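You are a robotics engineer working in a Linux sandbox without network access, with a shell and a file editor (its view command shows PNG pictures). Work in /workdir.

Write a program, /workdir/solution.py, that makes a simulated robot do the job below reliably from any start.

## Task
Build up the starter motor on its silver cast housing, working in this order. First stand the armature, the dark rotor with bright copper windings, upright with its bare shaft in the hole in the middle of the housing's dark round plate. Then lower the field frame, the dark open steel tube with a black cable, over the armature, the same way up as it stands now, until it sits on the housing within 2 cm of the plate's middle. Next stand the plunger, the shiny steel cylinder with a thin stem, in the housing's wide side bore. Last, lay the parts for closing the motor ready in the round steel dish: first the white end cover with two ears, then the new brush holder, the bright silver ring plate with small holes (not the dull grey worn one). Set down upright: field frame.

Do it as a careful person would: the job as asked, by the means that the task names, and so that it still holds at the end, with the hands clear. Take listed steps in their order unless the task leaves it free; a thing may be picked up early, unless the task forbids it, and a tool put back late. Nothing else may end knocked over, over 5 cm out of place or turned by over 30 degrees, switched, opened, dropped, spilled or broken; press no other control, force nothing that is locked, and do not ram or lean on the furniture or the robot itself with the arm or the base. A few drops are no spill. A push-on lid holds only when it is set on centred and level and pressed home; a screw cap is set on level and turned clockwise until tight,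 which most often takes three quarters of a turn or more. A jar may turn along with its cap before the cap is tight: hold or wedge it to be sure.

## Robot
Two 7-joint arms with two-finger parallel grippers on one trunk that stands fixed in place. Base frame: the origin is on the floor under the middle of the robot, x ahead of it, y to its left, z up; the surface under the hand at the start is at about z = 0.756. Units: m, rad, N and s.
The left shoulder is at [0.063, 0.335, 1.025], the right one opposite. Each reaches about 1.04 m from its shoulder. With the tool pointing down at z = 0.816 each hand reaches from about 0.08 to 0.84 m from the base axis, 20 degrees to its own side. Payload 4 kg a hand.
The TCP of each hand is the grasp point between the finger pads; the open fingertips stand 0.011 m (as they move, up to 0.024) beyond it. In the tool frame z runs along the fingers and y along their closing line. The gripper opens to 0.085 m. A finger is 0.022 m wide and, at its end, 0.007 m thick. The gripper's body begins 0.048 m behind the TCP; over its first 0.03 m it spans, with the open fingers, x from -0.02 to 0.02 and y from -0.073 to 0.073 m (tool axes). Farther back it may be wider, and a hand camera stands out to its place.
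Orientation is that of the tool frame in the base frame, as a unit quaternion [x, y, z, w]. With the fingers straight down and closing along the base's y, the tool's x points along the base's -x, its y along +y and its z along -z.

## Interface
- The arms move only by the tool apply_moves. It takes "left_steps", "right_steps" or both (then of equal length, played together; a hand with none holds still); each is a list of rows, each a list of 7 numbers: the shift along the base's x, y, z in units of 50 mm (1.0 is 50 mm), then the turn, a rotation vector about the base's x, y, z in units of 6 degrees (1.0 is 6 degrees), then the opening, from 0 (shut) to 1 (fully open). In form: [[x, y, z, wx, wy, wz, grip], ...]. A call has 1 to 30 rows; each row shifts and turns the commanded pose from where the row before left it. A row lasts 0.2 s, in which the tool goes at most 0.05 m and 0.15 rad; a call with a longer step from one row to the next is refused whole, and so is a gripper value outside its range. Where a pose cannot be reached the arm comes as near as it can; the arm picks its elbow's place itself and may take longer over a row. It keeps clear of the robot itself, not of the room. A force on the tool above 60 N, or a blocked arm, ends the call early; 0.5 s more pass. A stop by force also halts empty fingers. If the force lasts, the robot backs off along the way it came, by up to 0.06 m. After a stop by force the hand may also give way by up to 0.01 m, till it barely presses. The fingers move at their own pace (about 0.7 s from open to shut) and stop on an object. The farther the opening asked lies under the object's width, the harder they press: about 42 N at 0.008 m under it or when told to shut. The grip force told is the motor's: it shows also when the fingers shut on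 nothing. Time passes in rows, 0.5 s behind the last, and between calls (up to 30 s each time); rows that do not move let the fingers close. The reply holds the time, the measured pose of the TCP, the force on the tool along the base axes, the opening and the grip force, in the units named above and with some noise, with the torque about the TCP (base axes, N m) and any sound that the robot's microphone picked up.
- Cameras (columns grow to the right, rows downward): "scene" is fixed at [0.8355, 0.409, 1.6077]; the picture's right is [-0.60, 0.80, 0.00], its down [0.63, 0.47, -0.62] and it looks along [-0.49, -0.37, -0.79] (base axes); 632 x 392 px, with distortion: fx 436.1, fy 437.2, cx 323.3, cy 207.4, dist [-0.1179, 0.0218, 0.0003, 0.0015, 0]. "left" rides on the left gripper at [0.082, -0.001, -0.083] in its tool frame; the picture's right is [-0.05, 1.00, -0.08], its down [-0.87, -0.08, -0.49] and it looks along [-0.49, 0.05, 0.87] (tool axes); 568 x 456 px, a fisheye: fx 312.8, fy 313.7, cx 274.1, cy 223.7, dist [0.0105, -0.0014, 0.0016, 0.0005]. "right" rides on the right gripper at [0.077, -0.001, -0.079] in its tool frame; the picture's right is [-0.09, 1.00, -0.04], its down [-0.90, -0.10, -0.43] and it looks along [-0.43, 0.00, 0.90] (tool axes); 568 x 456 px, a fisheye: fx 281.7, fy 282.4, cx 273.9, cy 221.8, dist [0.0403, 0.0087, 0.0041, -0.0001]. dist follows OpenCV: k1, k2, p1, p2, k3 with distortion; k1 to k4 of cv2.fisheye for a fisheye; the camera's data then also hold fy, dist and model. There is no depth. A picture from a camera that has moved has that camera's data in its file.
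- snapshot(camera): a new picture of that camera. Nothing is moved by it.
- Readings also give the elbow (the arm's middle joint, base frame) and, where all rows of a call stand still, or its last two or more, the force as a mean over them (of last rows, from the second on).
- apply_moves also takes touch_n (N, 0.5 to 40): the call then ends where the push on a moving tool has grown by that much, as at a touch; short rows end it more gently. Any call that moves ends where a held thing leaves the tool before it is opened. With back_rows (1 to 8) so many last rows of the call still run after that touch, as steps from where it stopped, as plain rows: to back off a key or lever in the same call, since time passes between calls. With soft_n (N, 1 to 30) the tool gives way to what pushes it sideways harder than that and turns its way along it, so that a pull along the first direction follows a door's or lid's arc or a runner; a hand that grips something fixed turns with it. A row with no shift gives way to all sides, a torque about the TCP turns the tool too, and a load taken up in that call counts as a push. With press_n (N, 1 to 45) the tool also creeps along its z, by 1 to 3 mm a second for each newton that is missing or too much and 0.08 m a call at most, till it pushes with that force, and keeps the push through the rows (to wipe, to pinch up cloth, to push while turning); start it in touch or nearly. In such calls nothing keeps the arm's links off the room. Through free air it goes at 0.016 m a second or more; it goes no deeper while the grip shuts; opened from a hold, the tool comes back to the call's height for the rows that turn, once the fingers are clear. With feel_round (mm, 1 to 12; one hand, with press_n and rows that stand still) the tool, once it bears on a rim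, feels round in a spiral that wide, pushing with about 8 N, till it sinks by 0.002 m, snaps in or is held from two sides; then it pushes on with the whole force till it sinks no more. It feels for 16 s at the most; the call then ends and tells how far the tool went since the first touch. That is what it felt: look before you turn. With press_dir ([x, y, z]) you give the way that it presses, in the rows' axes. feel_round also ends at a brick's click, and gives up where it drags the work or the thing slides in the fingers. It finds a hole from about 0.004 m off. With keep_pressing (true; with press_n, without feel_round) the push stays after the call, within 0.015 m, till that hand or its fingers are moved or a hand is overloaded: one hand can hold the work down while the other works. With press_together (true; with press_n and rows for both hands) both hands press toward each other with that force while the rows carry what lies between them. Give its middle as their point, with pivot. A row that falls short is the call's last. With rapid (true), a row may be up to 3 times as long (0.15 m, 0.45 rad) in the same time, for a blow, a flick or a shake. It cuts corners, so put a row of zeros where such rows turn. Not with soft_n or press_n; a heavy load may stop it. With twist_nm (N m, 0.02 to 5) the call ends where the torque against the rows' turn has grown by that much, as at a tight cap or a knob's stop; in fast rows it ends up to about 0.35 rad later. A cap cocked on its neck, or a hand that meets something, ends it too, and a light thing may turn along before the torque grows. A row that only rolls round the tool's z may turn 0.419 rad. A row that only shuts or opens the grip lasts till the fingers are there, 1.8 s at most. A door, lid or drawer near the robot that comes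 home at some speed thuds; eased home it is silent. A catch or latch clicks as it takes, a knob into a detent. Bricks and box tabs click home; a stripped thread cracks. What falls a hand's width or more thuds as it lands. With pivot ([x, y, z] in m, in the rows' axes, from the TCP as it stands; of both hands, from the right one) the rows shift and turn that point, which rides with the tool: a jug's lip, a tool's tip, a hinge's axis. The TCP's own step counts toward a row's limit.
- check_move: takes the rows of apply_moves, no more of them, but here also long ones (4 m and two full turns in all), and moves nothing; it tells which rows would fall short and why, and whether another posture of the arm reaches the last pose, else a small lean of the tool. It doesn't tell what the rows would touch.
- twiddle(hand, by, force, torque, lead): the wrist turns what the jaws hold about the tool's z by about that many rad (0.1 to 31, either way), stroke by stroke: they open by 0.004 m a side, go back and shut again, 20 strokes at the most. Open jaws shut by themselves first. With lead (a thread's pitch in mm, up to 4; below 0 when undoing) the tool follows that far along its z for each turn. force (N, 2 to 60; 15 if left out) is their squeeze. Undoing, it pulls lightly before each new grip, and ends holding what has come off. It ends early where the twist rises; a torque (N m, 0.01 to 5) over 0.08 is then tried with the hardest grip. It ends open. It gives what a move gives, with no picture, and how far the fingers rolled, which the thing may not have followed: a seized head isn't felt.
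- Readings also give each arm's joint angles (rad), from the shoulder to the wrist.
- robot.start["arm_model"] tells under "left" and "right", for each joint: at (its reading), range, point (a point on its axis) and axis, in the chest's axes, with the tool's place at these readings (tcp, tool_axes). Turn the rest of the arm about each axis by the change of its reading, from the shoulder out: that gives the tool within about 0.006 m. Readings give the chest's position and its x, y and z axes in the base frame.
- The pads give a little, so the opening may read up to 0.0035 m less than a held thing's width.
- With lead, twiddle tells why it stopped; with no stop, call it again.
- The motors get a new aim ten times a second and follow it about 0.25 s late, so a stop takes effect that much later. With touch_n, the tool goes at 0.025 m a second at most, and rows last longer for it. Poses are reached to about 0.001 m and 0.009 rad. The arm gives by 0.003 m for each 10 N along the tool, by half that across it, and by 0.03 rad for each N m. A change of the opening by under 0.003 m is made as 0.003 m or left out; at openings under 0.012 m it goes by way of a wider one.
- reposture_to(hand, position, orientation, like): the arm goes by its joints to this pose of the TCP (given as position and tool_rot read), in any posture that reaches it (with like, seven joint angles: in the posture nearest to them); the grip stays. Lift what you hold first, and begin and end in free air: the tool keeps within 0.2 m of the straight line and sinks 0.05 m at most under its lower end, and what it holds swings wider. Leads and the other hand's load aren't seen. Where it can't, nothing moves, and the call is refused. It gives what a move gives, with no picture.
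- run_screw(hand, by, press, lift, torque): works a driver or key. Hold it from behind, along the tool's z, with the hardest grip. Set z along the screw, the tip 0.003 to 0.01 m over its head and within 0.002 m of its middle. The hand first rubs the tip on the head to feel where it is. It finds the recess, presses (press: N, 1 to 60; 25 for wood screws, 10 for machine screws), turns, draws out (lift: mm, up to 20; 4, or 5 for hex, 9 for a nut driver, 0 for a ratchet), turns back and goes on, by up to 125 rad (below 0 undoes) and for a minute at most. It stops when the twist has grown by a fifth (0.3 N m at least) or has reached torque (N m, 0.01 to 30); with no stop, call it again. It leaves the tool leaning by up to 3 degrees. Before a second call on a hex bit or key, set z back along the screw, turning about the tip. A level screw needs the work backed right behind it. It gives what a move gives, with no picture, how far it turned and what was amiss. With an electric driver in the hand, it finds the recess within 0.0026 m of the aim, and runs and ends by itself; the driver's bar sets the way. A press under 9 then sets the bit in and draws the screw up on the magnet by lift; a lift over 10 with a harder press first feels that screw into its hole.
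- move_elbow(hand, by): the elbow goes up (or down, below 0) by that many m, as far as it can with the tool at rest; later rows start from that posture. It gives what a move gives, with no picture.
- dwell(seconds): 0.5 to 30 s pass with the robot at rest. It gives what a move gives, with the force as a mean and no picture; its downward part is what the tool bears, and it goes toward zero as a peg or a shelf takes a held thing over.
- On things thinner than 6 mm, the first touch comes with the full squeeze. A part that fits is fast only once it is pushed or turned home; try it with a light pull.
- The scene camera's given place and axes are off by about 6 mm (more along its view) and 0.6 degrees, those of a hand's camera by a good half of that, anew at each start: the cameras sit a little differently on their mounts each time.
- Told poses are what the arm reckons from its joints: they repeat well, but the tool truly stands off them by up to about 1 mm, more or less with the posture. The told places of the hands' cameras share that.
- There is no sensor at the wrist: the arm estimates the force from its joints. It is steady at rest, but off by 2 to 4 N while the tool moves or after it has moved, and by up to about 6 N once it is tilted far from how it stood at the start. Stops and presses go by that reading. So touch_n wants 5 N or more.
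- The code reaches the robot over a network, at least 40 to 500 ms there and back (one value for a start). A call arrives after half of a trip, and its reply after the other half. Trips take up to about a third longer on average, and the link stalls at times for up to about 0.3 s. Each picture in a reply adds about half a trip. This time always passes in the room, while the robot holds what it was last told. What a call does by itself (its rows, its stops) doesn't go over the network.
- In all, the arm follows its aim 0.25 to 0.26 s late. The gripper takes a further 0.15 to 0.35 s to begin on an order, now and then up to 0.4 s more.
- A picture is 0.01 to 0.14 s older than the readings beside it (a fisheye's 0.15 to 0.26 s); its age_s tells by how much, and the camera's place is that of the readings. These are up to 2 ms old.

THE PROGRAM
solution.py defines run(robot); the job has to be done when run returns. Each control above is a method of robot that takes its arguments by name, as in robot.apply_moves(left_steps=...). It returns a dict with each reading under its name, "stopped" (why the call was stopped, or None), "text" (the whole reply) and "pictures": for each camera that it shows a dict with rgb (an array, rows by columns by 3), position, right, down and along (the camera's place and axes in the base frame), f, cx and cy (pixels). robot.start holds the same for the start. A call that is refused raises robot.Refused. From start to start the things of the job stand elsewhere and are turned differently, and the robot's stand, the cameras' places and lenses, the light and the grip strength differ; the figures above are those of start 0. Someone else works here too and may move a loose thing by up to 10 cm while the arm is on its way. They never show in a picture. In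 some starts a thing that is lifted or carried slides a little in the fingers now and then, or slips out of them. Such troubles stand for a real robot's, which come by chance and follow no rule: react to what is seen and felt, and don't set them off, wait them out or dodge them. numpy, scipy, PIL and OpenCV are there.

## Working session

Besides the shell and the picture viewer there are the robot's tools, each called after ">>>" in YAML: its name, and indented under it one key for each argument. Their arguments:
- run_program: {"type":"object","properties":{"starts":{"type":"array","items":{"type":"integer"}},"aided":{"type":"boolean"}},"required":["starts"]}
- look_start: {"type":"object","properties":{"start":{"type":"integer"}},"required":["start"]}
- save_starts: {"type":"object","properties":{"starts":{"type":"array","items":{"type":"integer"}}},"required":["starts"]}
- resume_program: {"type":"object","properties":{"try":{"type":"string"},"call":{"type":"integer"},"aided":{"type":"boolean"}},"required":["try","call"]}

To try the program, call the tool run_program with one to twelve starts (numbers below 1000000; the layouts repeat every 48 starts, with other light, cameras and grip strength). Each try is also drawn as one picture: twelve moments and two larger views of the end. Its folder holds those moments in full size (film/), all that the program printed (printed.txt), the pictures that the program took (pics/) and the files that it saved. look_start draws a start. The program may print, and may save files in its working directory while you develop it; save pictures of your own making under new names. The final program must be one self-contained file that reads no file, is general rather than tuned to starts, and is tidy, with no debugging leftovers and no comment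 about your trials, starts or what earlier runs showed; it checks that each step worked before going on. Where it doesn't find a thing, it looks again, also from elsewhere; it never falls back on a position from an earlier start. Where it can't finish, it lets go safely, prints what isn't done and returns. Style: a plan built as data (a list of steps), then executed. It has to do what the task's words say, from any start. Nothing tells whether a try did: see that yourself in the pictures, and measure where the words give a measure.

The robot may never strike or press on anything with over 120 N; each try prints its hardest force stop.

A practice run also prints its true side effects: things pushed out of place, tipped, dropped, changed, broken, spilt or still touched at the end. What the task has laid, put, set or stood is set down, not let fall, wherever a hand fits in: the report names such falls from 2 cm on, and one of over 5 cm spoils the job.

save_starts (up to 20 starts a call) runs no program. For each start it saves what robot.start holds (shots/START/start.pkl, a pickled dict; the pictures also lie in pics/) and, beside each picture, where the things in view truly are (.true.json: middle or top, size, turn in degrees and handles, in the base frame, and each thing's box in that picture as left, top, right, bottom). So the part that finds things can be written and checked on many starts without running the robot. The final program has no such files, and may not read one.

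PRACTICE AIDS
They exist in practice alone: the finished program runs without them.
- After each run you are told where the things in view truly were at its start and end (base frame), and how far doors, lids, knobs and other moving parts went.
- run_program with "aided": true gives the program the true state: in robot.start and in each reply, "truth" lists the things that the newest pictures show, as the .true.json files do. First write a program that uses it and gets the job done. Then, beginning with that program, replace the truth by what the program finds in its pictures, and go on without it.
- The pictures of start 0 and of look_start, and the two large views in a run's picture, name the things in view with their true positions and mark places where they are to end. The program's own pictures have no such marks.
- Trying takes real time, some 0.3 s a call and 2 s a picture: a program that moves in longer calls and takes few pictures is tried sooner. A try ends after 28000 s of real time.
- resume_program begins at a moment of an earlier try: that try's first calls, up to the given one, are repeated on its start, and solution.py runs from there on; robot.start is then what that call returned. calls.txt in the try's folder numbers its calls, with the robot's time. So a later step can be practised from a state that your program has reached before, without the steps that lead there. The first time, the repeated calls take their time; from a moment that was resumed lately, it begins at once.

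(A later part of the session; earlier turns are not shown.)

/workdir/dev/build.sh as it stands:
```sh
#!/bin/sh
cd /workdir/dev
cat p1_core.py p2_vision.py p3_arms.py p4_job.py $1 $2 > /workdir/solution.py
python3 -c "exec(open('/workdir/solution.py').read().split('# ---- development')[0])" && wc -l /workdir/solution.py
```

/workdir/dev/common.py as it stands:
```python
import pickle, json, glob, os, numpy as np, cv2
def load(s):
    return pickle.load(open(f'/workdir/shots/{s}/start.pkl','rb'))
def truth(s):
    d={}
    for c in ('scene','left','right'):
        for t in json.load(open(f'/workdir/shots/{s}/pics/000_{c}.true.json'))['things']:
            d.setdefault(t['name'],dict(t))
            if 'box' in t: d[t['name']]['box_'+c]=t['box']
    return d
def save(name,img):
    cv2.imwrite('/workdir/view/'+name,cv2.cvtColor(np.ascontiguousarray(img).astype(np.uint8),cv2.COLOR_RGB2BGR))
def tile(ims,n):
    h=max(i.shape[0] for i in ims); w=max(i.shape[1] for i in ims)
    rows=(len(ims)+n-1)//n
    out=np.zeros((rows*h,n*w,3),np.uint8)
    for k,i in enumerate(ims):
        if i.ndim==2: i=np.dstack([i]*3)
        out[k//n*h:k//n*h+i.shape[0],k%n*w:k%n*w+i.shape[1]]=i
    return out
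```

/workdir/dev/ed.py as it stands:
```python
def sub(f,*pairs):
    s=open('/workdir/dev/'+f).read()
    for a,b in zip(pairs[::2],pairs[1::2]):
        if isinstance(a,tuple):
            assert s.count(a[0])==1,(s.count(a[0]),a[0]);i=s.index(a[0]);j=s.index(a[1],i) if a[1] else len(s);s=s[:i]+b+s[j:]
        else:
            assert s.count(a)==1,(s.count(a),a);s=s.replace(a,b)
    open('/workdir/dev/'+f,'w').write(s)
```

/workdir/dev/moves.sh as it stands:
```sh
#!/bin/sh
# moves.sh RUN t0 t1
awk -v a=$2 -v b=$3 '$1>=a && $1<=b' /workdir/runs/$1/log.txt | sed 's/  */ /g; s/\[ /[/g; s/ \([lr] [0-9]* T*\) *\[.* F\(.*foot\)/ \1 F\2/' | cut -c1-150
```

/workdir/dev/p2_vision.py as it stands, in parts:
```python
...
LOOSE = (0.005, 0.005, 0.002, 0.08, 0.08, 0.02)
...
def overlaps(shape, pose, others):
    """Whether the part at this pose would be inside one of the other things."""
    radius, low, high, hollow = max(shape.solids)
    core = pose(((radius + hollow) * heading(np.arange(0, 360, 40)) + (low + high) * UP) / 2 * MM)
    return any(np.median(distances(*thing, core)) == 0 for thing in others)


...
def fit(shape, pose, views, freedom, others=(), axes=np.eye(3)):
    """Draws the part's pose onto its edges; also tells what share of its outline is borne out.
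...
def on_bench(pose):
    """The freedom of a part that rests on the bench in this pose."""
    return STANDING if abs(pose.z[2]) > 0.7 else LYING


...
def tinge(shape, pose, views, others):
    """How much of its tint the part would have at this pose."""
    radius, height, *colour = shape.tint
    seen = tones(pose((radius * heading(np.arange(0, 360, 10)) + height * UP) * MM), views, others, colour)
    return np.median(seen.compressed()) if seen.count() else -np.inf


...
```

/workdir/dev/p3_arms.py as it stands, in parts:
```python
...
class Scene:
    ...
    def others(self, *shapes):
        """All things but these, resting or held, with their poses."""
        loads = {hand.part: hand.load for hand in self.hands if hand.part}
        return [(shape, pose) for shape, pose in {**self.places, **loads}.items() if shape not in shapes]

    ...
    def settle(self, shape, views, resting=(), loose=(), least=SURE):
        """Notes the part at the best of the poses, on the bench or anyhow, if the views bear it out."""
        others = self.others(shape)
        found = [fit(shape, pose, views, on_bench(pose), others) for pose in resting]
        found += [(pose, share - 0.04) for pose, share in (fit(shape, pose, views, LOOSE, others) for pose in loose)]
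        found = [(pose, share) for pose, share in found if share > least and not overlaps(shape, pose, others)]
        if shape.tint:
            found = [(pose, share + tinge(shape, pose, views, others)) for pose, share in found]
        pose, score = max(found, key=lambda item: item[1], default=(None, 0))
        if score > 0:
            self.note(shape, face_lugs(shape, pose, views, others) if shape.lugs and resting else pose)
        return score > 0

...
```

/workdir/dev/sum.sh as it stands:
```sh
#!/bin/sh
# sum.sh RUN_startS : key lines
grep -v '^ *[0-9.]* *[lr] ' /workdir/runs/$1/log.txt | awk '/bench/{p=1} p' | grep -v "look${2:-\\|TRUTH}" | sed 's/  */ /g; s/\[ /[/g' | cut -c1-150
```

```bash
cd /workdir/dev; cat > /tmp/e.py <<'EOF'
from ed import sub
sub('p3_arms.py', '''        others = self.others(shape)
        found = [fit(shape, pose, views, on_bench(pose), others) for pose in resting]
        found += [(pose, share - 0.04) for pose, share in (fit(shape, pose, views, LOOSE, others) for pose in loose)]
        found = [(pose, share) for pose, share in found if share > least and not overlaps(shape, pose, others)]
        if shape.tint:
            found = [(pose, share + tinge(shape, pose, views, others)) for pose, share in found]
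        pose, score''', '''        others, found = self.others(shape), []
        for start, freedom in [*((pose, on_bench(pose)) for pose in resting), *((pose, LOOSE) for pose in loose)]:
            pose, share = fit(shape, start, views, freedom, others)
            doubt = 0.16 if freedom is LOOSE else 0.0
            if share > least + doubt / 4 and not overlaps(shape, pose, others):
                found.append((pose, share - doubt + (tinge(shape, pose, views, others) if shape.tint else 0)))
        pose, score''')
EOF
PYTHONPATH=. python3 /tmp/e.py; sed -n '/def settle/,/return score/p' p3_arms.py; ./build.sh p9_debug.py; ls ../runs | tail -20; cat x_resume.py
```

```text
    def settle(self, shape, views, resting=(), loose=(), least=SURE):
        """Notes the part at the best of the poses, on the bench or anyhow, if the views bear it out."""
        others, found = self.others(shape), []
        for start, freedom in [*((pose, on_bench(pose)) for pose in resting), *((pose, LOOSE) for pose in loose)]:
            pose, share = fit(shape, start, views, freedom, others)
            doubt = 0.16 if freedom is LOOSE else 0.0
            if share > least + doubt / 4 and not overlaps(shape, pose, others):
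                found.append((pose, share - doubt + (tinge(shape, pose, views, others) if shape.tint else 0)))
        pose, score = max(found, key=lambda item: item[1], default=(None, 0))
        if score > 0:
            self.note(shape, face_lugs(shape, pose, views, others) if shape.lugs and resting else pose)
        return score > 0
1572 /workdir/solution.py
038_start124
038_start125
038_start126
038_start127
038_start128
039_start120
040_start120
041_start120
042_start120
043_start120
044_start120
045_start129
045_start130
045_start131
045_start132
045_start134
045_start135
045_start136
045_start137
046_start135

def _resume(robot):
    S = pickle.load(open(_STATE, 'rb')); n = int(_STATE[-5])
    robot.start['arm_model'] = S['model']
    robot.start['pictures'] = {s: robot.snapshot(camera=s)['pictures'][s] for s in ('left','right')}
    by = {s.name: s for s in SHAPES}
    def survey(j):
        j.scene.bench, j.scene.free, j.scene.pail = S['bench'], S['free'], S['pail']
        j.scene.places = {by[k]: Pose(*p) for k, p in S['places'].items()}
        for h, c in zip(j.hands, S['corr']): h.correction = Pose(*c)
        _log('bench', j.scene.bench)
    Job.survey = survey
    del PLAN[_LAST + 1:]
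    _run0(robot)
_run0, _run = _run, _resume
```

>>> run_program:
  starts: [129,139,140,141,142,143]
  aided: true

```text
start 129: the program ran to its end; ended at 914 s after 405 calls; force stops 0; side effects: none; picture: runs/047_start129/film.png
truly, at the start (base frame, m): armature middle [0.461, -0.456, 0.864], turned 173.0 degrees; housing bearing bore top [0.549, -0.174, 0.798], turned -91.0 degrees; field frame middle [0.57, 0.053, 0.826], turned -87.0 degrees; field frame seat top [0.549, -0.174, 0.84], turned -91.0 degrees; solenoid plunger middle [0.414, -0.267, 0.77], turned -90.0 degrees; plunger bore top [0.508, -0.067, 0.776], turned -91.0 degrees; end cover middle [0.78, 0.325, 0.777], turned -111.0 degrees; screw dish top [0.476, 0.327, 0.772], turned 163.0 degrees; brush holder middle [0.377, 0.034, 0.768], turned -102.0 degrees; drive housing middle [0.532, -0.127, 0.801], turned -91.0 degrees; field lead middle [0.531, 0.0, 0.799]; number three carbon brush middle [0.381, 0.055, 0.767], slid to -0.0 (shut 0.0, open 0.007); number two carbon brush middle [0.397, 0.03, 0.767], slid to -0.0 (shut 0.0, open 0.007); number four carbon brush middle [0.356, 0.039, 0.767], slid to -0.0 (shut 0.0, open 0.007); number one carbon brush middle [0.372, 0.014, 0.767], slid to -0.0 (shut 0.0, open 0.007); shift lever middle [0.511, -0.076, 0.793], turned to -0.0 degrees (shut 0.0, open 25.0)
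truly, at the end (base frame, m): armature middle [0.55, -0.169, 0.904], turned -102.0 degrees; housing bearing bore top [0.55, -0.169, 0.798], turned -89.0 degrees; field frame middle [0.554, -0.177, 0.908], turned -62.0 degrees; field frame seat top [0.55, -0.169, 0.84], turned -89.0 degrees; solenoid plunger middle [0.504, -0.064, 0.827], turned -65.0 degrees; plunger bore top [0.504, -0.063, 0.776], turned -89.0 degrees; end cover middle [0.467, 0.345, 0.791], turned -136.0 degrees; screw dish top [0.476, 0.328, 0.772], turned 164.0 degrees; brush holder middle [0.491, 0.303, 0.801], turned -148.0 degrees; empty pail handle middle [0.546, 0.729, 0.899], turned to -0.0 degrees (shut 0.0, open 236.0); empty pail middle [0.543, 0.657, 0.87], turned 87.0 degrees; number four carbon brush middle [0.481, 0.318, 0.812], slid to -0.0 (shut 0.0, open 0.007); number three carbon brush middle [0.508, 0.315, 0.801], slid to -0.0 (shut 0.0, open 0.007); field lead middle [0.542, -0.24, 0.881]; number one carbon brush middle [0.473, 0.293, 0.8], slid to -0.0 (shut 0.0, open 0.007); steel parts dish middle [0.476, 0.328, 0.779], turned 164.0 degrees
truly, parts that move: number three carbon brush slides from 0 (shut) to 7 (open) mm: -0 at the start, -0 to -0 on the way, -0 at the end; number two carbon brush slides from 0 (shut) to 7 (open) mm: -0 at the start, -0 to -0 on the way, -0 at the end; number four carbon brush slides from 0 (shut) to 7 (open) mm: -0 at the start, -0 to -0 on the way, -0 at the end; number one carbon brush slides from 0 (shut) to 7 (open) mm: -0 at the start, -0 to -0 on the way, -0 at the end; shift lever turns from 0 (shut) to 25 (open) degrees: -0 at the start, -0 to -0 on the way, -0 at the end; empty pail handle turns from 0 (shut) to 236 (open) degrees: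 -0 at the start, -0 to -0 on the way, -0 at the end
stand the armature in the hole of the housing's plate: the armature has slipped from the fingers
stand the armature in the hole of the housing's plate: the armature is not where it was
stand the armature in the hole of the housing's plate: the armature is not where it was
stand the armature in the hole of the housing's plate: stopped in row 4 (right hand): the held thing left the tool; the commanded pose is now the measured one
stand the armature in the hole of the housing's plate: the armature is not where it was
stand the armature in the hole of the housing's plate: the armature is not where it was
done: stand the armature in the hole of the housing's plate
done: lower the field frame over the armature
done: stand the plunger in the side bore
lay the end cover in the dish: stopped in row 9 (left hand): the held thing left the tool; the commanded pose is now the measured one
lay the end cover in the dish: the fingers did not close on the end cover
done: lay the end cover in the dish
lay the new brush holder in the dish: the brush holder has slipped from the fingers
done: lay the new brush holder in the dish

start 139: the program ran to its end; ended at 425 s after 188 calls; force stops 0; side effects: none; picture: runs/047_start139/film.png
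truly, at the start (base frame, m): armature middle [0.504, -0.476, 0.857], turned -88.0 degrees; housing bearing bore top [0.552, -0.143, 0.792], turned -94.0 degrees; field frame middle [0.585, 0.132, 0.819], turned -94.0 degrees; field frame seat top [0.552, -0.143, 0.834], turned -94.0 degrees; solenoid plunger middle [0.413, -0.23, 0.763], turned -93.0 degrees; end cover middle [0.642, 0.257, 0.771], turned 17.0 degrees; screw dish top [0.451, 0.324, 0.766], turned 100.0 degrees; brush holder middle [0.439, 0.081, 0.761], turned 76.0 degrees; drive housing middle [0.538, -0.096, 0.795], turned -94.0 degrees; number one carbon brush middle [0.444, 0.101, 0.76], slid to -0.0 (shut 0.0, open 0.007); field lead middle [0.541, 0.084, 0.793]; steel parts dish middle [0.451, 0.324, 0.773], turned 100.0 degrees
truly, at the end (base frame, m): armature middle [0.553, -0.143, 0.897], turned -58.0 degrees; housing bearing bore top [0.552, -0.143, 0.792], turned -94.0 degrees; field frame middle [0.558, -0.15, 0.901], turned -53.0 degrees; field frame seat top [0.552, -0.144, 0.834], turned -94.0 degrees; solenoid plunger middle [0.517, -0.034, 0.821], turned -70.0 degrees; plunger bore top [0.516, -0.034, 0.77], turned -94.0 degrees; end cover middle [0.443, 0.342, 0.785], turned 14.0 degrees; screw dish top [0.451, 0.324, 0.766], turned 100.0 degrees; brush holder middle [0.462, 0.296, 0.792], turned 39.0 degrees; empty pail handle middle [0.532, 0.767, 0.903], turned to -0.0 degrees (shut 0.0, open 236.0); empty pail middle [0.546, 0.69, 0.872], turned 100.0 degrees; number two carbon brush middle [0.447, 0.308, 0.801], slid to -0.0 (shut 0.0, open 0.007); number one carbon brush middle [0.476, 0.309, 0.801], slid to -0.0 (shut 0.0, open 0.007); steel parts dish middle [0.451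, 0.324, 0.773], turned 100.0 degrees; number three carbon brush middle [0.447, 0.285, 0.782], slid to -0.0 (shut 0.0, open 0.007); number four carbon brush middle [0.477, 0.286, 0.782], slid to -0.0 (shut 0.0, open 0.007)
truly, parts that move: number one carbon brush slides from 0 (shut) to 7 (open) mm: -0 at the start, -0 to -0 on the way, -0 at the end; number four carbon brush slides from 0 (shut) to 7 (open) mm: -0 at the start, -0 to -0 on the way, -0 at the end; number three carbon brush slides from 0 (shut) to 7 (open) mm: -0 at the start, -0 to -0 on the way, -0 at the end; shift lever turns from 0 (shut) to 25 (open) degrees: -0 at the start, -0 to -0 on the way, -0 at the end; number two carbon brush slides from 0 (shut) to 7 (open) mm: -0 at the start, -0 to -0 on the way, -0 at the end; empty pail handle turns from 0 (shut) to 236 (open) degrees: -0 at the start, -0 to -0 on the way, -0 at the end; impact wrench anvil turns from 0 (shut) to 360 (open) degrees: 0 at the start, 0 to 0 on the way, 0 at the end
done: stand the armature in the hole of the housing's plate
done: lower the field frame over the armature
done: stand the plunger in the side bore
done: lay the end cover in the dish
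done: lay the new brush holder in the dish

start 140: the program ran to its end; ended at 409 s after 196 calls; force stops 0; side effects: none; picture: runs/047_start140/film.png
truly, at the start (base frame, m): armature middle [0.563, -0.278, 0.864], turned 86.0 degrees; housing bearing bore top [0.615, -0.122, 0.799], turned -92.0 degrees; field frame middle [0.661, 0.163, 0.826], turned -110.0 degrees; field frame seat top [0.615, -0.122, 0.841], turned -92.0 degrees; solenoid plunger middle [0.479, -0.213, 0.77], turned -91.0 degrees; plunger bore top [0.576, -0.014, 0.777], turned -92.0 degrees; end cover middle [0.717, 0.299, 0.778], turned -93.0 degrees; screw dish top [0.565, 0.32, 0.773], turned -167.0 degrees; brush holder middle [0.519, 0.142, 0.768], turned 170.0 degrees; steel parts dish middle [0.565, 0.32, 0.78], turned -167.0 degrees; number one carbon brush middle [0.498, 0.146, 0.767], slid to -0.0 (shut 0.0, open 0.007); field lead middle [0.606, 0.128, 0.8]; number three carbon brush middle [0.54, 0.139, 0.767], slid to -0.0 (shut 0.0, open 0.007); number two carbon brush middle [0.515, 0.122, 0.767], slid to -0.0 (shut 0.0, open 0.007); drive housing middle [0.599, -0.075, 0.802], turned -92.0 degrees
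truly, at the end (base frame, m): armature middle [0.616, -0.122, 0.904], turned 146.0 degrees; housing bearing bore top [0.615, -0.122, 0.799], turned -92.0 degrees; field frame middle [0.609, -0.126, 0.908], turned -153.0 degrees; field frame seat top [0.615, -0.122, 0.841], turned -92.0 degrees; solenoid plunger middle [0.575, -0.013, 0.828], turned -70.0 degrees; end cover middle [0.554, 0.338, 0.792], turned -135.0 degrees; screw dish top [0.564, 0.322, 0.773], turned -166.0 degrees; brush holder middle [0.576, 0.295, 0.799], turned 146.0 degrees; empty pail handle middle [0.562, 0.736, 0.913], turned to -0.0 degrees (shut 0.0, open 236.0); empty pail middle [0.617, 0.678, 0.882], turned 134.0 degrees; number one carbon brush middle [0.56, 0.306, 0.808], slid to -0.0 (shut 0.0, open 0.007); number four carbon brush middle [0.59, 0.308, 0.808], slid to -0.0 (shut 0.0, open 0.007)
truly, parts that move: number one carbon brush slides from 0 (shut) to 7 (open) mm: -0 at the start, -0 to -0 on the way, -0 at the end; number three carbon brush slides from 0 (shut) to 7 (open) mm: -0 at the start, -0 to -0 on the way, -0 at the end; number two carbon brush slides from 0 (shut) to 7 (open) mm: -0 at the start, -0 to -0 on the way, -0 at the end; shift lever turns from 0 (shut) to 25 (open) degrees: -0 at the start, -0 to -0 on the way, -0 at the end; number four carbon brush slides from 0 (shut) to 7 (open) mm: -0 at the start, -0 to -0 on the way, -0 at the end; empty pail handle turns from 0 (shut) to 236 (open) degrees: -0 at the start, -0 to -0 on the way, -0 at the end
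done: stand the armature in the hole of the housing's plate
done: lower the field frame over the armature
done: stand the plunger in the side bore
done: lay the end cover in the dish
done: lay the new brush holder in the dish

start 141: the program ran to its end; ended at 449 s after 211 calls; force stops 0; side effects: none; picture: runs/047_start141/film.png
truly, at the start (base frame, m): armature middle [0.475, -0.368, 0.868], turned 145.0 degrees; housing bearing bore top [0.561, -0.026, 0.803], turned -86.0 degrees; field frame middle [0.562, 0.214, 0.83], turned -51.0 degrees; field frame seat top [0.561, -0.026, 0.845], turned -86.0 degrees; solenoid plunger middle [0.436, -0.131, 0.774], turned -84.0 degrees; end cover middle [0.589, 0.357, 0.782], turned 87.0 degrees; screw dish top [0.399, 0.49, 0.777], turned 108.0 degrees; brush holder middle [0.387, 0.071, 0.772], turned -101.0 degrees; drive housing middle [0.54, 0.019, 0.806], turned -86.0 degrees; shift lever middle [0.514, 0.068, 0.798], turned to -0.0 degrees (shut 0.0, open 25.0); number four carbon brush middle [0.367, 0.076, 0.771], slid to -0.0 (shut 0.0, open 0.007); number three carbon brush middle [0.391, 0.092, 0.771], slid to -0.0 (shut 0.0, open 0.007); field lead middle [0.563, 0.149, 0.804]; steel parts dish middle [0.399, 0.49, 0.784], turned 108.0 degrees
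truly, at the end (base frame, m): armature middle [0.562, -0.026, 0.908], turned 177.0 degrees; housing bearing bore top [0.562, -0.026, 0.803], turned -85.0 degrees; field frame middle [0.568, -0.03, 0.912], turned -37.0 degrees; field frame seat top [0.562, -0.026, 0.845], turned -85.0 degrees; solenoid plunger middle [0.509, 0.076, 0.832], turned -61.0 degrees; plunger bore top [0.509, 0.076, 0.781], turned -85.0 degrees; end cover middle [0.39, 0.508, 0.796], turned 45.0 degrees; screw dish top [0.398, 0.491, 0.777], turned 108.0 degrees; brush holder middle [0.412, 0.468, 0.803], turned -123.0 degrees; number four carbon brush middle [0.394, 0.475, 0.811], slid to -0.0 (shut 0.0, open 0.007); number three carbon brush middle [0.422, 0.485, 0.811], slid to -0.0 (shut 0.0, open 0.007); number one carbon brush middle [0.401, 0.453, 0.793], slid to -0.0 (shut 0.0, open 0.007); number two carbon brush middle [0.429, 0.462, 0.793], slid to -0.0 (shut 0.0, open 0.007); steel parts dish middle [0.398, 0.491, 0.784], turned 108.0 degrees; empty pail middle [0.43, 0.824, 0.885], turned 97.0 degrees; empty pail handle middle [0.421, 0.903, 0.916], turned to -0.0 degrees (shut 0.0, open 236.0)
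truly, parts that move: shift lever turns from 0 (shut) to 25 (open) degrees: -0 at the start, -0 to -0 on the way, -0 at the end; number four carbon brush slides from 0 (shut) to 7 (open) mm: -0 at the start, -0 to -0 on the way, -0 at the end; number three carbon brush slides from 0 (shut) to 7 (open) mm: -0 at the start, -0 to -0 on the way, -0 at the end; number two carbon brush slides from 0 (shut) to 7 (open) mm: -0 at the start, -0 to -0 on the way, -0 at the end; number one carbon brush slides from 0 (shut) to 7 (open) mm: -0 at the start, -0 to -0 on the way, -0 at the end; empty pail handle turns from 0 (shut) to 236 (open) degrees: -0 at the start, -0 to -0 on the way, -0 at the end
done: stand the armature in the hole of the housing's plate
done: lower the field frame over the armature
done: stand the plunger in the side bore
done: lay the end cover in the dish
done: lay the new brush holder in the dish

start 142: the program ran to its end; ended at 520 s after 257 calls; force stops 0; side effects: none; picture: runs/047_start142/film.png
truly, at the start (base frame, m): armature middle [0.503, -0.293, 0.859], turned -103.0 degrees; housing bearing bore top [0.541, -0.033, 0.793], turned -84.0 degrees; field frame middle [0.551, 0.248, 0.821], turned -101.0 degrees; field frame seat top [0.541, -0.033, 0.835], turned -84.0 degrees; solenoid plunger middle [0.418, -0.141, 0.764], turned -83.0 degrees; end cover middle [0.739, 0.502, 0.772], turned -23.0 degrees; screw dish top [0.37, 0.312, 0.767], turned 95.0 degrees; brush holder middle [0.393, 0.139, 0.763], turned -89.0 degrees; drive housing middle [0.518, 0.012, 0.796], turned -84.0 degrees; shift lever middle [0.491, 0.06, 0.788], turned to -0.0 degrees (shut 0.0, open 25.0); field lead middle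 [0.501, 0.206, 0.794]; steel parts dish middle [0.37, 0.312, 0.774], turned 95.0 degrees; number two carbon brush middle [0.414, 0.139, 0.762], slid to -0.0 (shut 0.0, open 0.007); number three carbon brush middle [0.392, 0.16, 0.762], slid to -0.0 (shut 0.0, open 0.007); six by eighty-five millimetre hex bolt middle [0.755, -0.18, 0.757], turned 83.0 degrees
truly, at the end (base frame, m): armature middle [0.542, -0.034, 0.899], turned -25.0 degrees; housing bearing bore top [0.541, -0.033, 0.793], turned -84.0 degrees; field frame middle [0.546, -0.04, 0.903], turned -50.0 degrees; field frame seat top [0.541, -0.033, 0.835], turned -84.0 degrees; solenoid plunger middle [0.486, 0.068, 0.822], turned -63.0 degrees; plunger bore top [0.486, 0.068, 0.771], turned -84.0 degrees; end cover middle [0.36, 0.33, 0.786], turned 50.0 degrees; screw dish top [0.37, 0.313, 0.767], turned 95.0 degrees; brush holder middle [0.384, 0.288, 0.796], turned -148.0 degrees; empty pail handle middle [0.362, 0.753, 0.914], turned to -0.0 degrees (shut 0.0, open 236.0); empty pail middle [0.439, 0.72, 0.882], turned 157.0 degrees; number four carbon brush middle [0.375, 0.304, 0.806], slid to -0.0 (shut 0.0, open 0.007); number three carbon brush middle [0.402, 0.3, 0.795], slid to -0.0 (shut 0.0, open 0.007); nut driver middle [0.538, 0.489, 0.768], turned -164.0 degrees; number one carbon brush middle [0.366, 0.278, 0.795], slid to -0.0 (shut 0.0, open 0.007); steel parts dish middle [0.37, 0.313, 0.774], turned 95.0 degrees
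truly, parts that move: shift lever turns from 0 (shut) to 25 (open) degrees: -0 at the start, -0 to -0 on the way, -0 at the end; number two carbon brush slides from 0 (shut) to 7 (open) mm: -0 at the start, -0 to -0 on the way, -0 at the end; number three carbon brush slides from 0 (shut) to 7 (open) mm: -0 at the start, -0 to -0 on the way, -0 at the end; empty pail handle turns from 0 (shut) to 236 (open) degrees: -0 at the start, -0 to -0 on the way, -0 at the end; number one carbon brush slides from 0 (shut) to 7 (open) mm: -0 at the start, -0 to -0 on the way, -0 at the end; number four carbon brush slides from 0 (shut) to 7 (open) mm: -0 at the start, -0 to -0 on the way, -0 at the end
stand the armature in the hole of the housing's plate: the armature has slipped from the fingers
done: stand the armature in the hole of the housing's plate
done: lower the field frame over the armature
done: stand the plunger in the side bore
done: lay the end cover in the dish
done: lay the new brush holder in the dish

start 143: the program ran to its end; ended at 640 s after 268 calls; force stops 0; side effects: none; picture: runs/047_start143/film.png
truly, at the start (base frame, m): armature middle [0.421, -0.417, 0.859], turned -32.0 degrees; housing bearing bore top [0.59, -0.125, 0.794], turned -94.0 degrees; field frame middle [0.595, 0.166, 0.821], turned 68.0 degrees; field frame seat top [0.59, -0.125, 0.836], turned -94.0 degrees; solenoid plunger middle [0.451, -0.211, 0.765], turned -93.0 degrees; end cover middle [0.859, 0.402, 0.773], turned 142.0 degrees; screw dish top [0.529, 0.403, 0.768], turned -27.0 degrees; brush holder middle [0.455, 0.08, 0.763], turned -97.0 degrees; drive housing middle [0.576, -0.078, 0.797], turned -94.0 degrees; number three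 carbon brush middle [0.457, 0.101, 0.762], slid to -0.0 (shut 0.0, open 0.007)
truly, at the end (base frame, m): armature middle [0.59, -0.125, 0.899], turned -16.0 degrees; housing bearing bore top [0.59, -0.125, 0.794], turned -94.0 degrees; field frame middle [0.599, -0.125, 0.903], turned 7.0 degrees; field frame seat top [0.59, -0.125, 0.836], turned -94.0 degrees; solenoid plunger middle [0.555, -0.016, 0.823], turned -70.0 degrees; plunger bore top [0.554, -0.016, 0.772], turned -94.0 degrees; end cover middle [0.519, 0.421, 0.787], turned -134.0 degrees; screw dish top [0.529, 0.404, 0.768], turned -29.0 degrees; brush holder middle [0.544, 0.381, 0.794], turned -92.0 degrees; empty pail handle middle [0.563, 0.73, 0.904], turned to -0.0 degrees (shut 0.0, open 236.0); number three carbon brush middle [0.544, 0.4, 0.802], slid to -0.0 (shut 0.0, open 0.007); number four carbon brush middle [0.525, 0.377, 0.802], slid to -0.0 (shut 0.0, open 0.007); empty pail middle [0.626, 0.683, 0.874], turned 143.0 degrees; steel parts dish middle [0.529, 0.404, 0.775], turned -29.0 degrees; number two carbon brush middle [0.562, 0.384, 0.784], slid to -0.0 (shut 0.0, open 0.007); number one carbon brush middle [0.543, 0.362, 0.784], slid to -0.0 (shut 0.0, open 0.007)
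truly, parts that move: number three carbon brush slides from 0 (shut) to 7 (open) mm: -0 at the start, -0 to -0 on the way, -0 at the end; number two carbon brush slides from 0 (shut) to 7 (open) mm: -0 at the start, -0 to -0 on the way, -0 at the end; number one carbon brush slides from 0 (shut) to 7 (open) mm: -0 at the start, -0 to -0 on the way, -0 at the end; shift lever turns from 0 (shut) to 25 (open) degrees: -0 at the start, -0 to -0 on the way, -0 at the end; number four carbon brush slides from 0 (shut) to 7 (open) mm: -0 at the start, -0 to -0 on the way, -0 at the end; empty pail handle turns from 0 (shut) to 236 (open) degrees: -0 at the start, -0 to -0 on the way, -0 at the end; impact wrench anvil turns from 0 (shut) to 360 (open) degrees: 0 at the start, 0 to 0 on the way, 0 at the end
done: stand the armature in the hole of the housing's plate
done: lower the field frame over the armature
done: stand the plunger in the side bore
lay the end cover in the dish: the end cover has slipped from the fingers
done: lay the end cover in the dish
lay the new brush holder in the dish: stopped in row 6 (left hand): the held thing left the tool; the commanded pose is now the measured one
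done: lay the new brush holder in the dish
```

```bash
cd /workdir/dev; ./sum.sh 047_start129 " " | cut -c1-170 | head -150
```

```text
 65.8 bench 0.759116686590147
 65.8 STEP 0 armature call 34
 103.7 GRIP armature right 184 0 345 [460.4 -456.1 956. ] z[-0. 0. -57.3] x-15 1.7s
 103.7 confirm armature [0.73] [0.7 -0.4 -0. ]
 103.7 TRUTH armature [0.461, -0.456, 0.864] 173.0 0 [0.758, 0.969]
 121.6 TROUBLE the armature has slipped from the fingers [508.2 -305.2 890. ] []
 127.9 SEARCH armature
 143.2 settle grease tin [748. -487.6 759.1] z[0. -0. 57.3] x0 [0.95, 0.95, 0.24, 0.23, 0.21, 0.19] 0.3s
 143.2 settle armature [599.9 -475.7 787.6] z[43.9 36.9 0. ] x40 [0.64, 0.6, 0.47, 0.41, 0.41, 0.41] 3.2s
 143.2 TRUTH armature [0.682, -0.407, 0.787] 130.0 90 [0.752, 0.823]
 143.2 fall 207
 158.3 GRIP armature right 186 -110 -30 [733.8 -354. 799.7] z[32.3 -8. -46.6] x50 0.5s
 158.3 TROUBLE the armature is not where it was [0.38]
 158.3 SEARCH armature
 171.9 settle grease tin [748.4 -487.9 759.1] z[0. -0. 57.3] x0 [0.87, 0.85, 0.84, 0.84, 0.84, 0.35] 0.3s
 171.9 settle armature [598.7 -472.2 787.6] z[44.9 35.6 0. ] x39 [0.56, 0.52, 0.52, 0.51, 0.5, 0.44] 3.2s
 171.9 TRUTH armature [0.682, -0.407, 0.787] 130.0 90 [0.752, 0.823]
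 171.9 fall 207
 186.9 GRIP armature right 186 -110 -30 [736. -354.3 799.7] z[32.1 -8.9 -46.6] x49 0.5s
 186.9 TROUBLE the armature is not where it was [0.42]
 186.9 SEARCH armature
 200.6 settle grease tin [748.4 -487.8 759.1] z[0. -0. 57.3] x0 [0.83, 0.83, 0.82, 0.82, 0.82, 0.2] 0.3s
 200.6 settle armature [599.5 -470.9 787.6] z[44.9 35.5 -0. ] x-138 [0.55, 0.52, 0.51, 0.5, 0.48, 0.44] 3.2s
 200.6 TRUTH armature [0.682, -0.407, 0.787] 130.0 90 [0.752, 0.823]
 200.6 fall 207
 215.8 GRIP armature right 186 -110 -30 [737.1 -353.2 799.7] z[32.1 -9. -46.6] x49 0.5s
 215.8 confirm armature [0.48] [3.2 -5.3 -0. ]
 215.8 TRUTH armature [0.682, -0.407, 0.787] 130.0 90 [0.752, 0.823]
 234.4 TROUBLE stopped in row 4 (right hand): the held thing left the tool; the commanded pose is now the measured one []
 240.9 SEARCH armature
 252.6 settle grease tin [748.3 -487.9 759.1] z[0. -0. 57.3] x0 [0.85, 0.85, 0.85, 0.85, 0.85, 0.2] 0.3s
 252.6 settle armature [625.2 -466.6 801. ] z[45. 35.1 -4.6] x-148 [0.59, 0.54, 0.51, 0.49, 0.48, 0.42] 3.2s
 252.6 TRUTH armature [0.707, -0.404, 0.787] -52.0 90 [0.747, 0.827]
 252.6 fall 202
 268.0 GRIP armature right 118 -75 330 [717.7 -391.3 795.8] z[2.1 -32.9 -46.8] x30 0.2s
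 268.0 TROUBLE the armature is not where it was [0.42]
 268.0 SEARCH armature
 282.2 settle grease tin [748.4 -487.8 759.1] z[0. -0. 57.3] x0 [0.85, 0.85, 0.85, 0.85, 0.85, 0.2] 0.3s
 282.2 settle armature [626.3 -467.6 787.6] z[44.9 35.6 -0. ] x-145 [0.62, 0.61, 0.56, 0.52, 0.51, 0.4] 3.2s
 282.2 TRUTH armature [0.707, -0.404, 0.787] -52.0 90 [0.747, 0.827]
 282.2 fall 207
 297.5 GRIP armature right 186 -110 -30 [763.7 -349.7 799.7] z[32.1 -8.9 -46.6] x49 0.5s
 297.5 TROUBLE the armature is not where it was [0.42]
 297.5 SEARCH armature
 311.0 settle grease tin [748.5 -488. 759.1] z[0. -0. 57.3] x0 [0.85, 0.85, 0.85, 0.84, 0.84, 0.2] 0.3s
 311.0 settle armature [624.1 -469.2 787.6] z[45. 35.5 -0. ] x-143 [0.58, 0.58, 0.53, 0.5, 0.46, 0.41] 3.1s
 311.0 TRUTH armature [0.707, -0.404, 0.787] -52.0 90 [0.747, 0.827]
 311.0 fall 207
 326.5 GRIP armature right 186 -110 -30 [761.8 -351.6 799.7] z[32.1 -9. -46.6] x49 0.5s
 326.5 confirm armature [0.46] [0.4 -2.9 -0. ]
 326.5 TRUTH armature [0.707, -0.404, 0.787] -52.0 90 [0.747, 0.827]
 362.7 confirm housing [0.77] [1.2 5.9 -0. ]
 362.7 TRUTH field frame seat [0.55, -0.169, 0.84] -88.0
 362.7 hold [-89.6 0. 176.9] z[28.1 -0.1 -49.9] x-34 -> [-94.8 -0. 184.5] z[25.7 -0.1 -51.2] x-33 [0.69, 0.67, 0.58, 0.56, 0.55, 0.52]
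 362.7 TRUTH armature [0.544, -0.176, 0.969] -102.0 2 [0.862, 1.076]
 362.7 pilot [-0.3 -0.2 0. ] [0.85] seat [549.5 -167.7 759.1]
 374.7 confirm housing [0.8] [0.1 -0.1 -0. ]
 374.7 TRUTH field frame seat [0.55, -0.169, 0.84] -88.0
 374.7 hold [-95.1 0.1 184.4] z[25.7 -0.1 -51.2] x-33 -> [-95.6 0.9 185.1] z[25.8 -0.2 -51.2] x-33 [0.69, 0.62, 0.58, 0.54, 0.53, 0.52]
 374.7 TRUTH armature [0.551, -0.167, 0.953] -103.0 0 [0.848, 1.059]
 374.7 pilot [0.7 0.4 -0. ] [0.84] seat [549.7 -167.8 759.1]
 400.6 confirm housing [0.79] [-0.1 -0.1 -0. ]
 400.6 TRUTH field frame seat [0.55, -0.169, 0.84] -88.0
 400.6 hold [-94.9 0.6 185.5] z[25.8 -0.2 -51.2] x-33 -> [-94.6 0.9 187.2] z[25.1 -0.3 -51.5] x-33 [0.7, 0.66, 0.6, 0.51, 0.5, 0.48]
 400.6 TRUTH armature [0.551, -0.168, 0.953] -103.0 0 [0.848, 1.059]
 400.6 pilot [0.2 0.1 0. ] [0.83] seat [549.6 -167.8 759.1]
 422.1 confirm housing [0.76] [0.1 0.1 -0. ]
 422.1 TRUTH field frame seat [0.55, -0.169, 0.84] -88.0
 422.1 hold [-94.5 0.8 187.3] z[25.1 -0.3 -51.5] x-33 -> [-93.7 0.9 187.7] z[24.8 -0.2 -51.7] x-33 [0.71, 0.66, 0.55, 0.48, 0.48, 0.45]
 422.1 TRUTH armature [0.551, -0.168, 0.953] -103.0 1 [0.847, 1.059]
 422.1 pilot [0.2 0.1 0. ] [0.81] seat [549.6 -167.8 759.1]
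 451.1 settle armature [550.6 -172.4 797.5] z[-0.2 1. 57.3] x45 [0.63, 0.43, 0.4, 0.36, 0.34, 0.32] 0.5s
 451.1 TRUTH armature [0.551, -0.169, 0.904] -102.0 0 [0.798, 1.009]
 451.1 ERROR armature 0.42
 451.1 fall 3
 451.1 STEP 1 field frame call 211
 468.6 GRIP field frame left 105 -48 40 [567.9 64.4 866.7] z[16. -39.5 -38.3] x-68 0.6s
 468.6 confirm field frame [0.63] [-0.8 0.8 -0. ]
 468.6 TRUTH field frame [0.57, 0.053, 0.826] -87.0 0 [0.758, 0.893]
 495.1 confirm housing [0.71] [1.2 -0.5 0. ]
 495.1 TRUTH field frame seat [0.55, -0.169, 0.84] -88.0
 495.1 hold [-77.8 1.4 73.6] z[42.8 -0.5 -38.1] x51 -> [-81.2 0.8 77.4] z[42.9 -0.4 -37.9] x51 [0.57, 0.56, 0.55, 0.5, 0.5, 0.49]
 495.1 TRUTH field frame [0.556, -0.175, 1.108] -58.0 1 [1.039, 1.177]
 546.8 settle field frame [547.9 -174. 841.9] z[0.7 2. 57.3] x-77 [0.63, 0.5, 0.44, 0.43, 0.41, 0.39] 0.5s
 546.8 TRUTH field frame [0.554, -0.177, 0.908] -62.0 0 [0.84, 0.975]
 546.8 ERROR field frame 0.43
 546.8 fall 2
 546.8 STEP 2 plunger call 243
 566.3 GRIP plunger left 71 -65 0 [385.7 -266. 787.6] z[24.2 0.4 -51.9] x-179 0.1s
 566.3 confirm plunger [0.66] [-0.3 -1.3 0. ]
 566.3 TRUTH solenoid plunger [0.414, -0.267, 0.77] -90.0 90 [0.758, 0.781]
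 598.4 confirm side bore [0.67] [-4.2 3.6 -0. ]
 598.4 TRUTH drive housing [0.531, -0.123, 0.801] -89.0 0 [0.758, 0.844]
 598.4 hold [-64.3 0.6 49.5] z[51.9 -0.1 -24.3] x0 -> [-63. 1. 48.5] z[51.7 -0.1 -24.6] x0 [0.78, 0.74, 0.62, 0.58, 0.58, 0.56]
 598.4 TRUTH solenoid plunger [0.508, -0.066, 0.92] -67.0 0 [0.87, 0.971]
 624.6 drift [-0.5 0.1 -0.2]
 624.6 TRUTH solenoid plunger [0.504, -0.064, 0.827] -65.0 0 [0.777, 0.877]
 631.3 settle plunger [503.2 -62.3 778.1] z[-0.2 0.1 57.3] x-66 [0.8, 0.61, 0.52, 0.5, 0.5, 0.49] 0.5s
 631.3 TRUTH solenoid plunger [0.504, -0.064, 0.827] -65.0 0 [0.777, 0.877]
 631.3 ERROR plunger 0.06
 631.3 fall 0
 631.3 STEP 3 end cover call 283
 654.7 GRIP end cover left 33 -20 270 [773.1 327.6 810.9] z[18.3 -7. -53.8] x-21 0.5s
 654.7 confirm end cover [0.81] [-0.1 -0.6 0. ]
 654.7 TRUTH end cover [0.78, 0.325, 0.777] -111.0 0 [0.758, 0.796]
 667.9 TROUBLE stopped in row 9 (left hand): the held thing left the tool; the commanded pose is now the measured one []
 674.8 SEARCH end cover
 688.5 settle grease tin [748.5 -489.9 759.1] z[0. -0. 57.3] x0 [0.81, 0.75, 0.75, 0.74, 0.73, 0.73] 0.3s
 688.5 settle end cover [783.7 318.8 759.1] z[-0. 0. 57.3] x66 [0.77, 0.77, 0.77, 0.76, 0.76, 0.76] 11.1s
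 688.5 TRUTH end cover [0.784, 0.318, 0.777] -113.0 0 [0.758, 0.796]
 688.5 fall 51
 710.2 GRIP end cover left 33 -20 330 [778.1 314.8 810.9] z[15.9 11.5 -53.8] x36 0.4s
 710.2 confirm end cover [0.78] [0.6 -0.9 -0. ]
 710.2 TRUTH end cover [0.784, 0.318, 0.777] -113.0 0 [0.758, 0.796]
 721.3 TROUBLE the fingers did not close on the end cover []
 728.0 SEARCH end cover
 741.4 settle grease tin [748.4 -488.6 759.1] z[0. -0. 57.3] x0 [0.97, 0.88, 0.88, 0.81, 0.81, 0.8] 0.2s
 741.4 settle end cover [685.7 297.5 759.1] z[-0. 0. 57.3] x72 [0.85, 0.84, 0.84, 0.84, 0.84, 0.84] 10.6s
 741.4 TRUTH end cover [0.686, 0.297, 0.777] -109.0 0 [0.758, 0.796]
 741.4 fall 51
 765.2 GRIP end cover left 31 0 270 [685.7 297.5 806.6] z[0. -0. -57.3] x-18 0.6s
 765.2 confirm end cover [0.85] [-0.2 -0.5 -0. ]
 765.2 TRUTH end cover [0.686, 0.297, 0.777] -109.0 0 [0.758, 0.796]
 784.0 confirm dish [0.67] [-0. 0.2 -0. ]
 784.0 TRUTH steel parts dish [0.476, 0.327, 0.779] 163.0 0 [0.758, 0.8]
 784.0 hold [0.2 -0.6 47.8] z[0.1 -0.2 -57.3] x-90 -> [-0.3 0.7 49.5] z[0.1 -0.2 -57.3] x-90 [0.8, 0.8, 0.52, 0.43, 0.43, 0.43]
 784.0 TRUTH end cover [0.465, 0.344, 0.861] -136.0 0 [0.842, 0.88]
 800.1 settle end cover [466.7 344.6 771.6] z[0.3 -0.4 57.3] x45 [0.88, 0.87, 0.87, 0.86, 0.86, 0.86] 1.7s
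 800.1 TRUTH end cover [0.467, 0.345, 0.791] -136.0 0 [0.772, 0.81]
 800.1 ERROR end cover 0.16
 800.1 fall 0
 800.1 STEP 4 brush holder call 355
 813.6 GRIP brush holder left 17 0 315 [376.6 35.1 778.1] z[-0. 0. -57.3] x-45 2.3s
 813.6 confirm brush holder [0.91] [-0.6 -0.5 -0. ]
 813.6 TRUTH brush holder [0.377, 0.034, 0.768] -102.0 0 [0.758, 0.777]
 830.1 TROUBLE the brush holder has slipped from the fingers [420.6 144.9 819.2] []
 836.8 SEARCH brush holder
 851.9 settle grease tin [747.7 -487.3 759.1] z[0. -0. 57.3] x0 [0.93, 0.93, 0.86, 0.71, 0.59, 0.59] 0.2s
 851.9 settle brush holder [409.3 116.2 759.1] z[0. 0. 57.3] x0 [0.98, 0.98, 0.98, 0.98, 0.98, 0.98] 6.9s
 851.9 TRUTH brush holder [0.409, 0.116, 0.768] -117.0 0 [0.758, 0.777]
 851.9 fall 60
 874.1 GRIP brush holder left 17 0 330 [409.3 116.2 778.1] z[-0. -0. -57.3] x-30 2.4s
 874.1 confirm brush holder [0.94] [-0.6 -0.3 -0. ]
 874.1 TRUTH brush holder [0.409, 0.116, 0.768] -117.0 0 [0.758, 0.777]
 891.9 confirm dish [0.78] [-0.5 0.5 -0. ]
 891.9 TRUTH steel parts dish [0.476, 0.328, 0.779] 164.0 0 [0.758, 0.8]
 891.9 hold [0.1 0.5 18.8] z[-0.1 -0.3 -57.3] x-30 -> [-0.3 0.8 19. ] z[0.4 -0.3 -57.3] x-30 [0.87, 0.45, 0.44, 0.41, 0.38, 0.37]
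 891.9 TRUTH brush holder [0.49, 0.304, 0.872] -147.0 32 [0.843, 0.901]
 907.9 settle brush holder [487. 308.9 793.7] z[16.6 -29.4 46.3] x-24 [0.94, 0.94, 0.94, 0.94, 0.94, 0.94] 1.2s
 907.9 TRUTH brush holder [0.491, 0.303, 0.801] -148.0 34 [0.771, 0.831]
```

View /workdir/runs/047_start129/film.png

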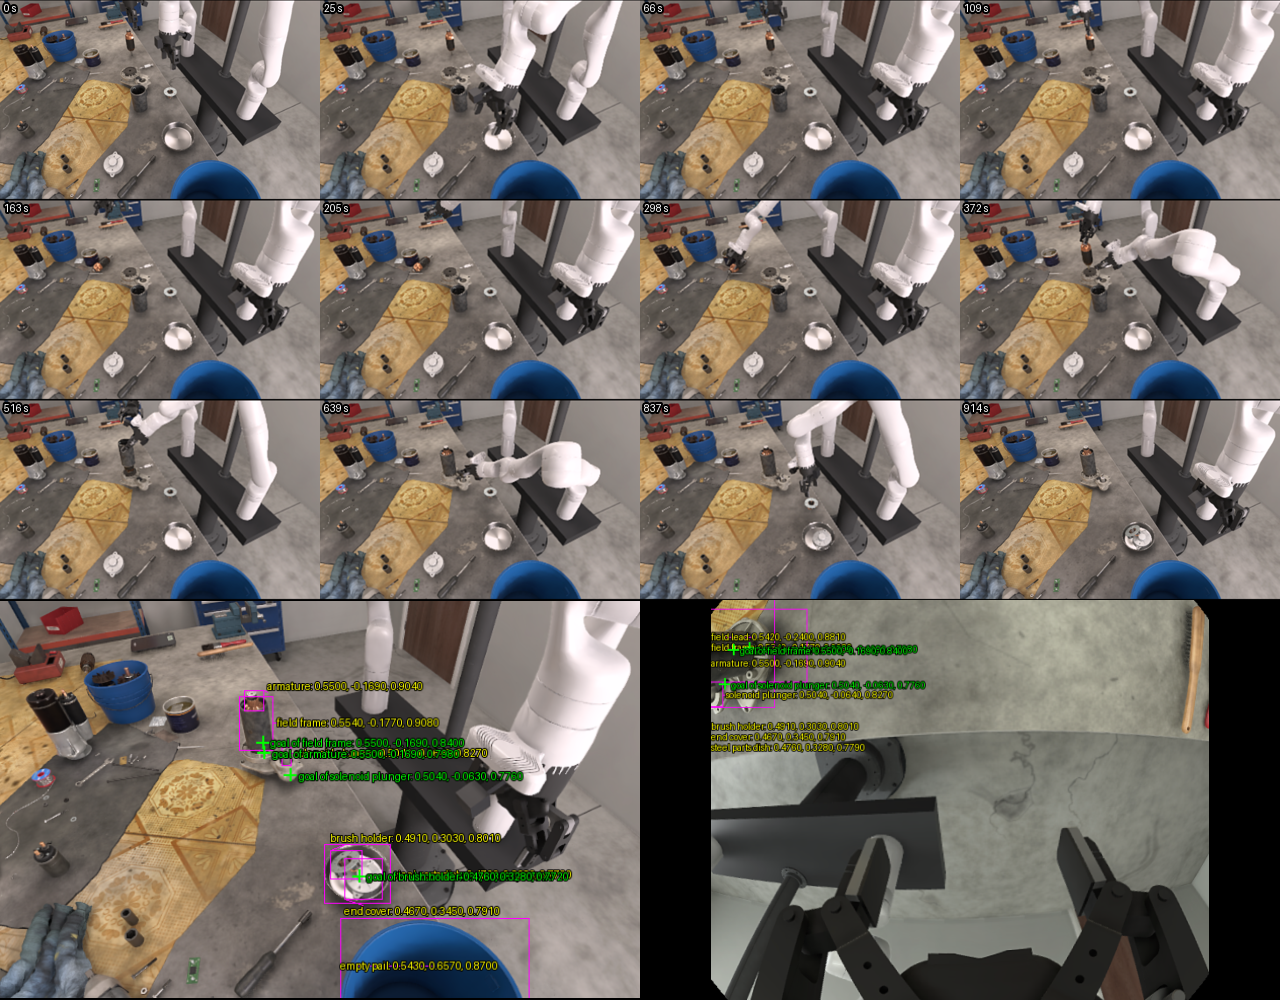

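```bash
cd /workdir/dev; cat lib.py; grep -n "look [0-9]" ../runs/047_start129/log.txt | sed -n 14,50p | awk '{printf "%s:%s ", $2,$4}'; ./moves.sh 047_start129 215 241
```

```text
from common import *
exec(''.join(open(f'/workdir/dev/{n}.py').read() for n in('p1_core','p2_vision','p3_arms','p4_job')))
import time,sys
np.set_printoptions(precision=1,suppress=True,linewidth=200)
BY={s.name:s for s in SHAPES}
def rundir(run): return '/workdir/runs/'+run if '_' in str(run) else glob.glob(f'/workdir/runs/{int(run):03d}_*')[0]
def picfile(f,corr=None):
    side=f[:-4].split('_')[-1]
    p=json.load(open(f[:-4]+'.json'));p['rgb']=cv2.imread(f)[...,::-1]
    return View(p,side,corr[side] if corr else None)
def pic(run,n,corr=None): return picfile(glob.glob(f'{rundir(run)}/pics/{n:03d}_*.png')[0],corr)
def views(run,sel=None):
    d=rundir(run);D=pickle.load(open(d+'/views.pkl','rb'))
    F=sorted((f for f in glob.glob(d+'/pics/*.png') if not os.path.basename(f).startswith('000_')),key=lambda f:int(os.path.basename(f).split('_')[0]));out=[]
    F=[f for f in F if 'scene' not in f][-len(D['views']):]
    for n in (range(len(D['views'])) if sel is None else sel):
        side,at,axes,bits,pl=D['views'][n];v=picfile(F[n]);assert v.side==side
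        v.pose=Pose(at,axes);v.clear=np.unpackbits(bits)[:v.clear.size].reshape(v.clear.shape).astype(np.float32);v.places={BY[k]:Pose(*p) for k,p in pl.items()};v.n=n;v.bench=D['bench'];out.append(v)
    return out
def P_(p): return f"{p.at*1000} z{p.z*57.3} x{bearing(p.axes[:,0]):.0f}"
def overlay(v,items,k=3,half=None,others=(),gam=.7,at=None):
    im=cv2.resize((255*(v.rgb/255)**gam*(1-(1-v.clear[...,None])*[0,.25,.25])).astype(np.uint8),None,fx=k,fy=k,interpolation=cv2.INTER_CUBIC)
    for sh,pose in items:
        pts,_,_,tone=outline(sh,pose,v.pose.at);ok=in_sight(pts,v,[*items,*others])
        for p,t in zip(v.project(pts)[ok],tone[ok]): cv2.circle(im,tuple(np.round((p+.5)*k-.5).astype(int).tolist()),1 if k>1 else 0,{1:(0,255,0),-1:(255,0,0),0:(0,200,255)}[int(t)],-1)
    if half:
        c=np.round(v.project(items[0][1].along(items[0][0].height*.6) if at is None else at)*k).astype(int);im=np.pad(im,((half*k,)*2,(half*k,)*2,(0,0)));c=np.clip(c,0,[v.rgb.shape[1]*k,v.rgb.shape[0]*k]);im=im[c[1]:c[1]+2*half*k,c[0]:c[0]+2*half*k].copy()
    cv2.putText(im,f"{getattr(v,'n','')} {v.side}",(5,16),0,.5,(255,255,0),2)
    return im
65.8:13 103.7:14 133.0:15 138.1:16 143.2:17 158.3:18 163.3:19 168.1:20 171.9:21 186.9:22 191.8:23 197.3:24 200.6:25 215.8:26 244.0:27 249.4:28 252.6:29 268.0:30 273.7:31 278.4:32 282.2:33 297.5:34 302.4:35 307.1:36 311.0:37 326.5:38 362.7:39 362.7:40 374.7:41 374.7:42 400.6:43 400.6:44 422.1:45 422.1:46 451.1:47 451.1:48 468.6:49  215.8 r 16 [720.8 -330.7 849.4] z[32.2 -9.1 -46.5] x49 F [1.2 0.7 3.5] w48.3 e5/58 
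 215.8 GRIP armature right 186 -110 -30 [737.1 -353.2 799.7] z[32.1 -9. -46.6] x49 0.5s
 215.8 look 26 right
 215.8 confirm armature [0.48] [3.2 -5.3 -0. ]
 215.8 TRUTH armature [0.682, -0.407, 0.787] 130.0 90 [0.752, 0.823]
 217.9 r 5 [721.8 -338. 835.7] z[32.5 -8. -46.5] x50 F [0.1 -0.9 3.2] w48.0 e4/57 
 220.9 r 11 T [736. -353.5 799.4] z[32.1 -8.1 -46.8] x50 F [1. -0.6 3.5] w48.3 e4/54 
 222.3 r 3 [735.9 -353.7 799.4] z[32.4 -7.7 -46.7] x51 F [0.5 -0.6 3.2] w48.3 e4/55 
 224.2 r 4 [736. -353.7 799.5] z[32.4 -7.4 -46.7] x51 F [1.6 0.9 1.9] w37.2 e4/55 
 226.2 r 4 [736.7 -354.7 800.9] z[32.7 -7.4 -46.5] x51 F [2. -2.1 5.4] w32.1 e4/55 
 234.4 r 46 [645.5 -436.1 955.2] z[23.5 13. -50.6] x35 F [0.7 -0.2 -0.1] w16.5 e8/62 stopped in row 4 (right hand): the held thing left the tool; the 
 234.4 TROUBLE stopped in row 4 (right hand): the held thing left the tool; the commanded pose is now the measured one []
 236.2 r 4 [645.4 -436.3 955. ] z[23.4 12.9 -50.7] x35 F [0.9 -0.1 0.4] w20.4 e8/62 
 238.4 r 4 [645.4 -436.3 955.1] z[23.4 12.9 -50.7] x35 F [0.8 -0.2 0.4] w48.3 e8/62 
 240.9 r 9 [645.5 -436.4 1019.8] z[23.4 12.9 -50.7] x35 F [0.2 -0.1 -0.3] w48.3 e7/63 
 240.9 SEARCH armature
```

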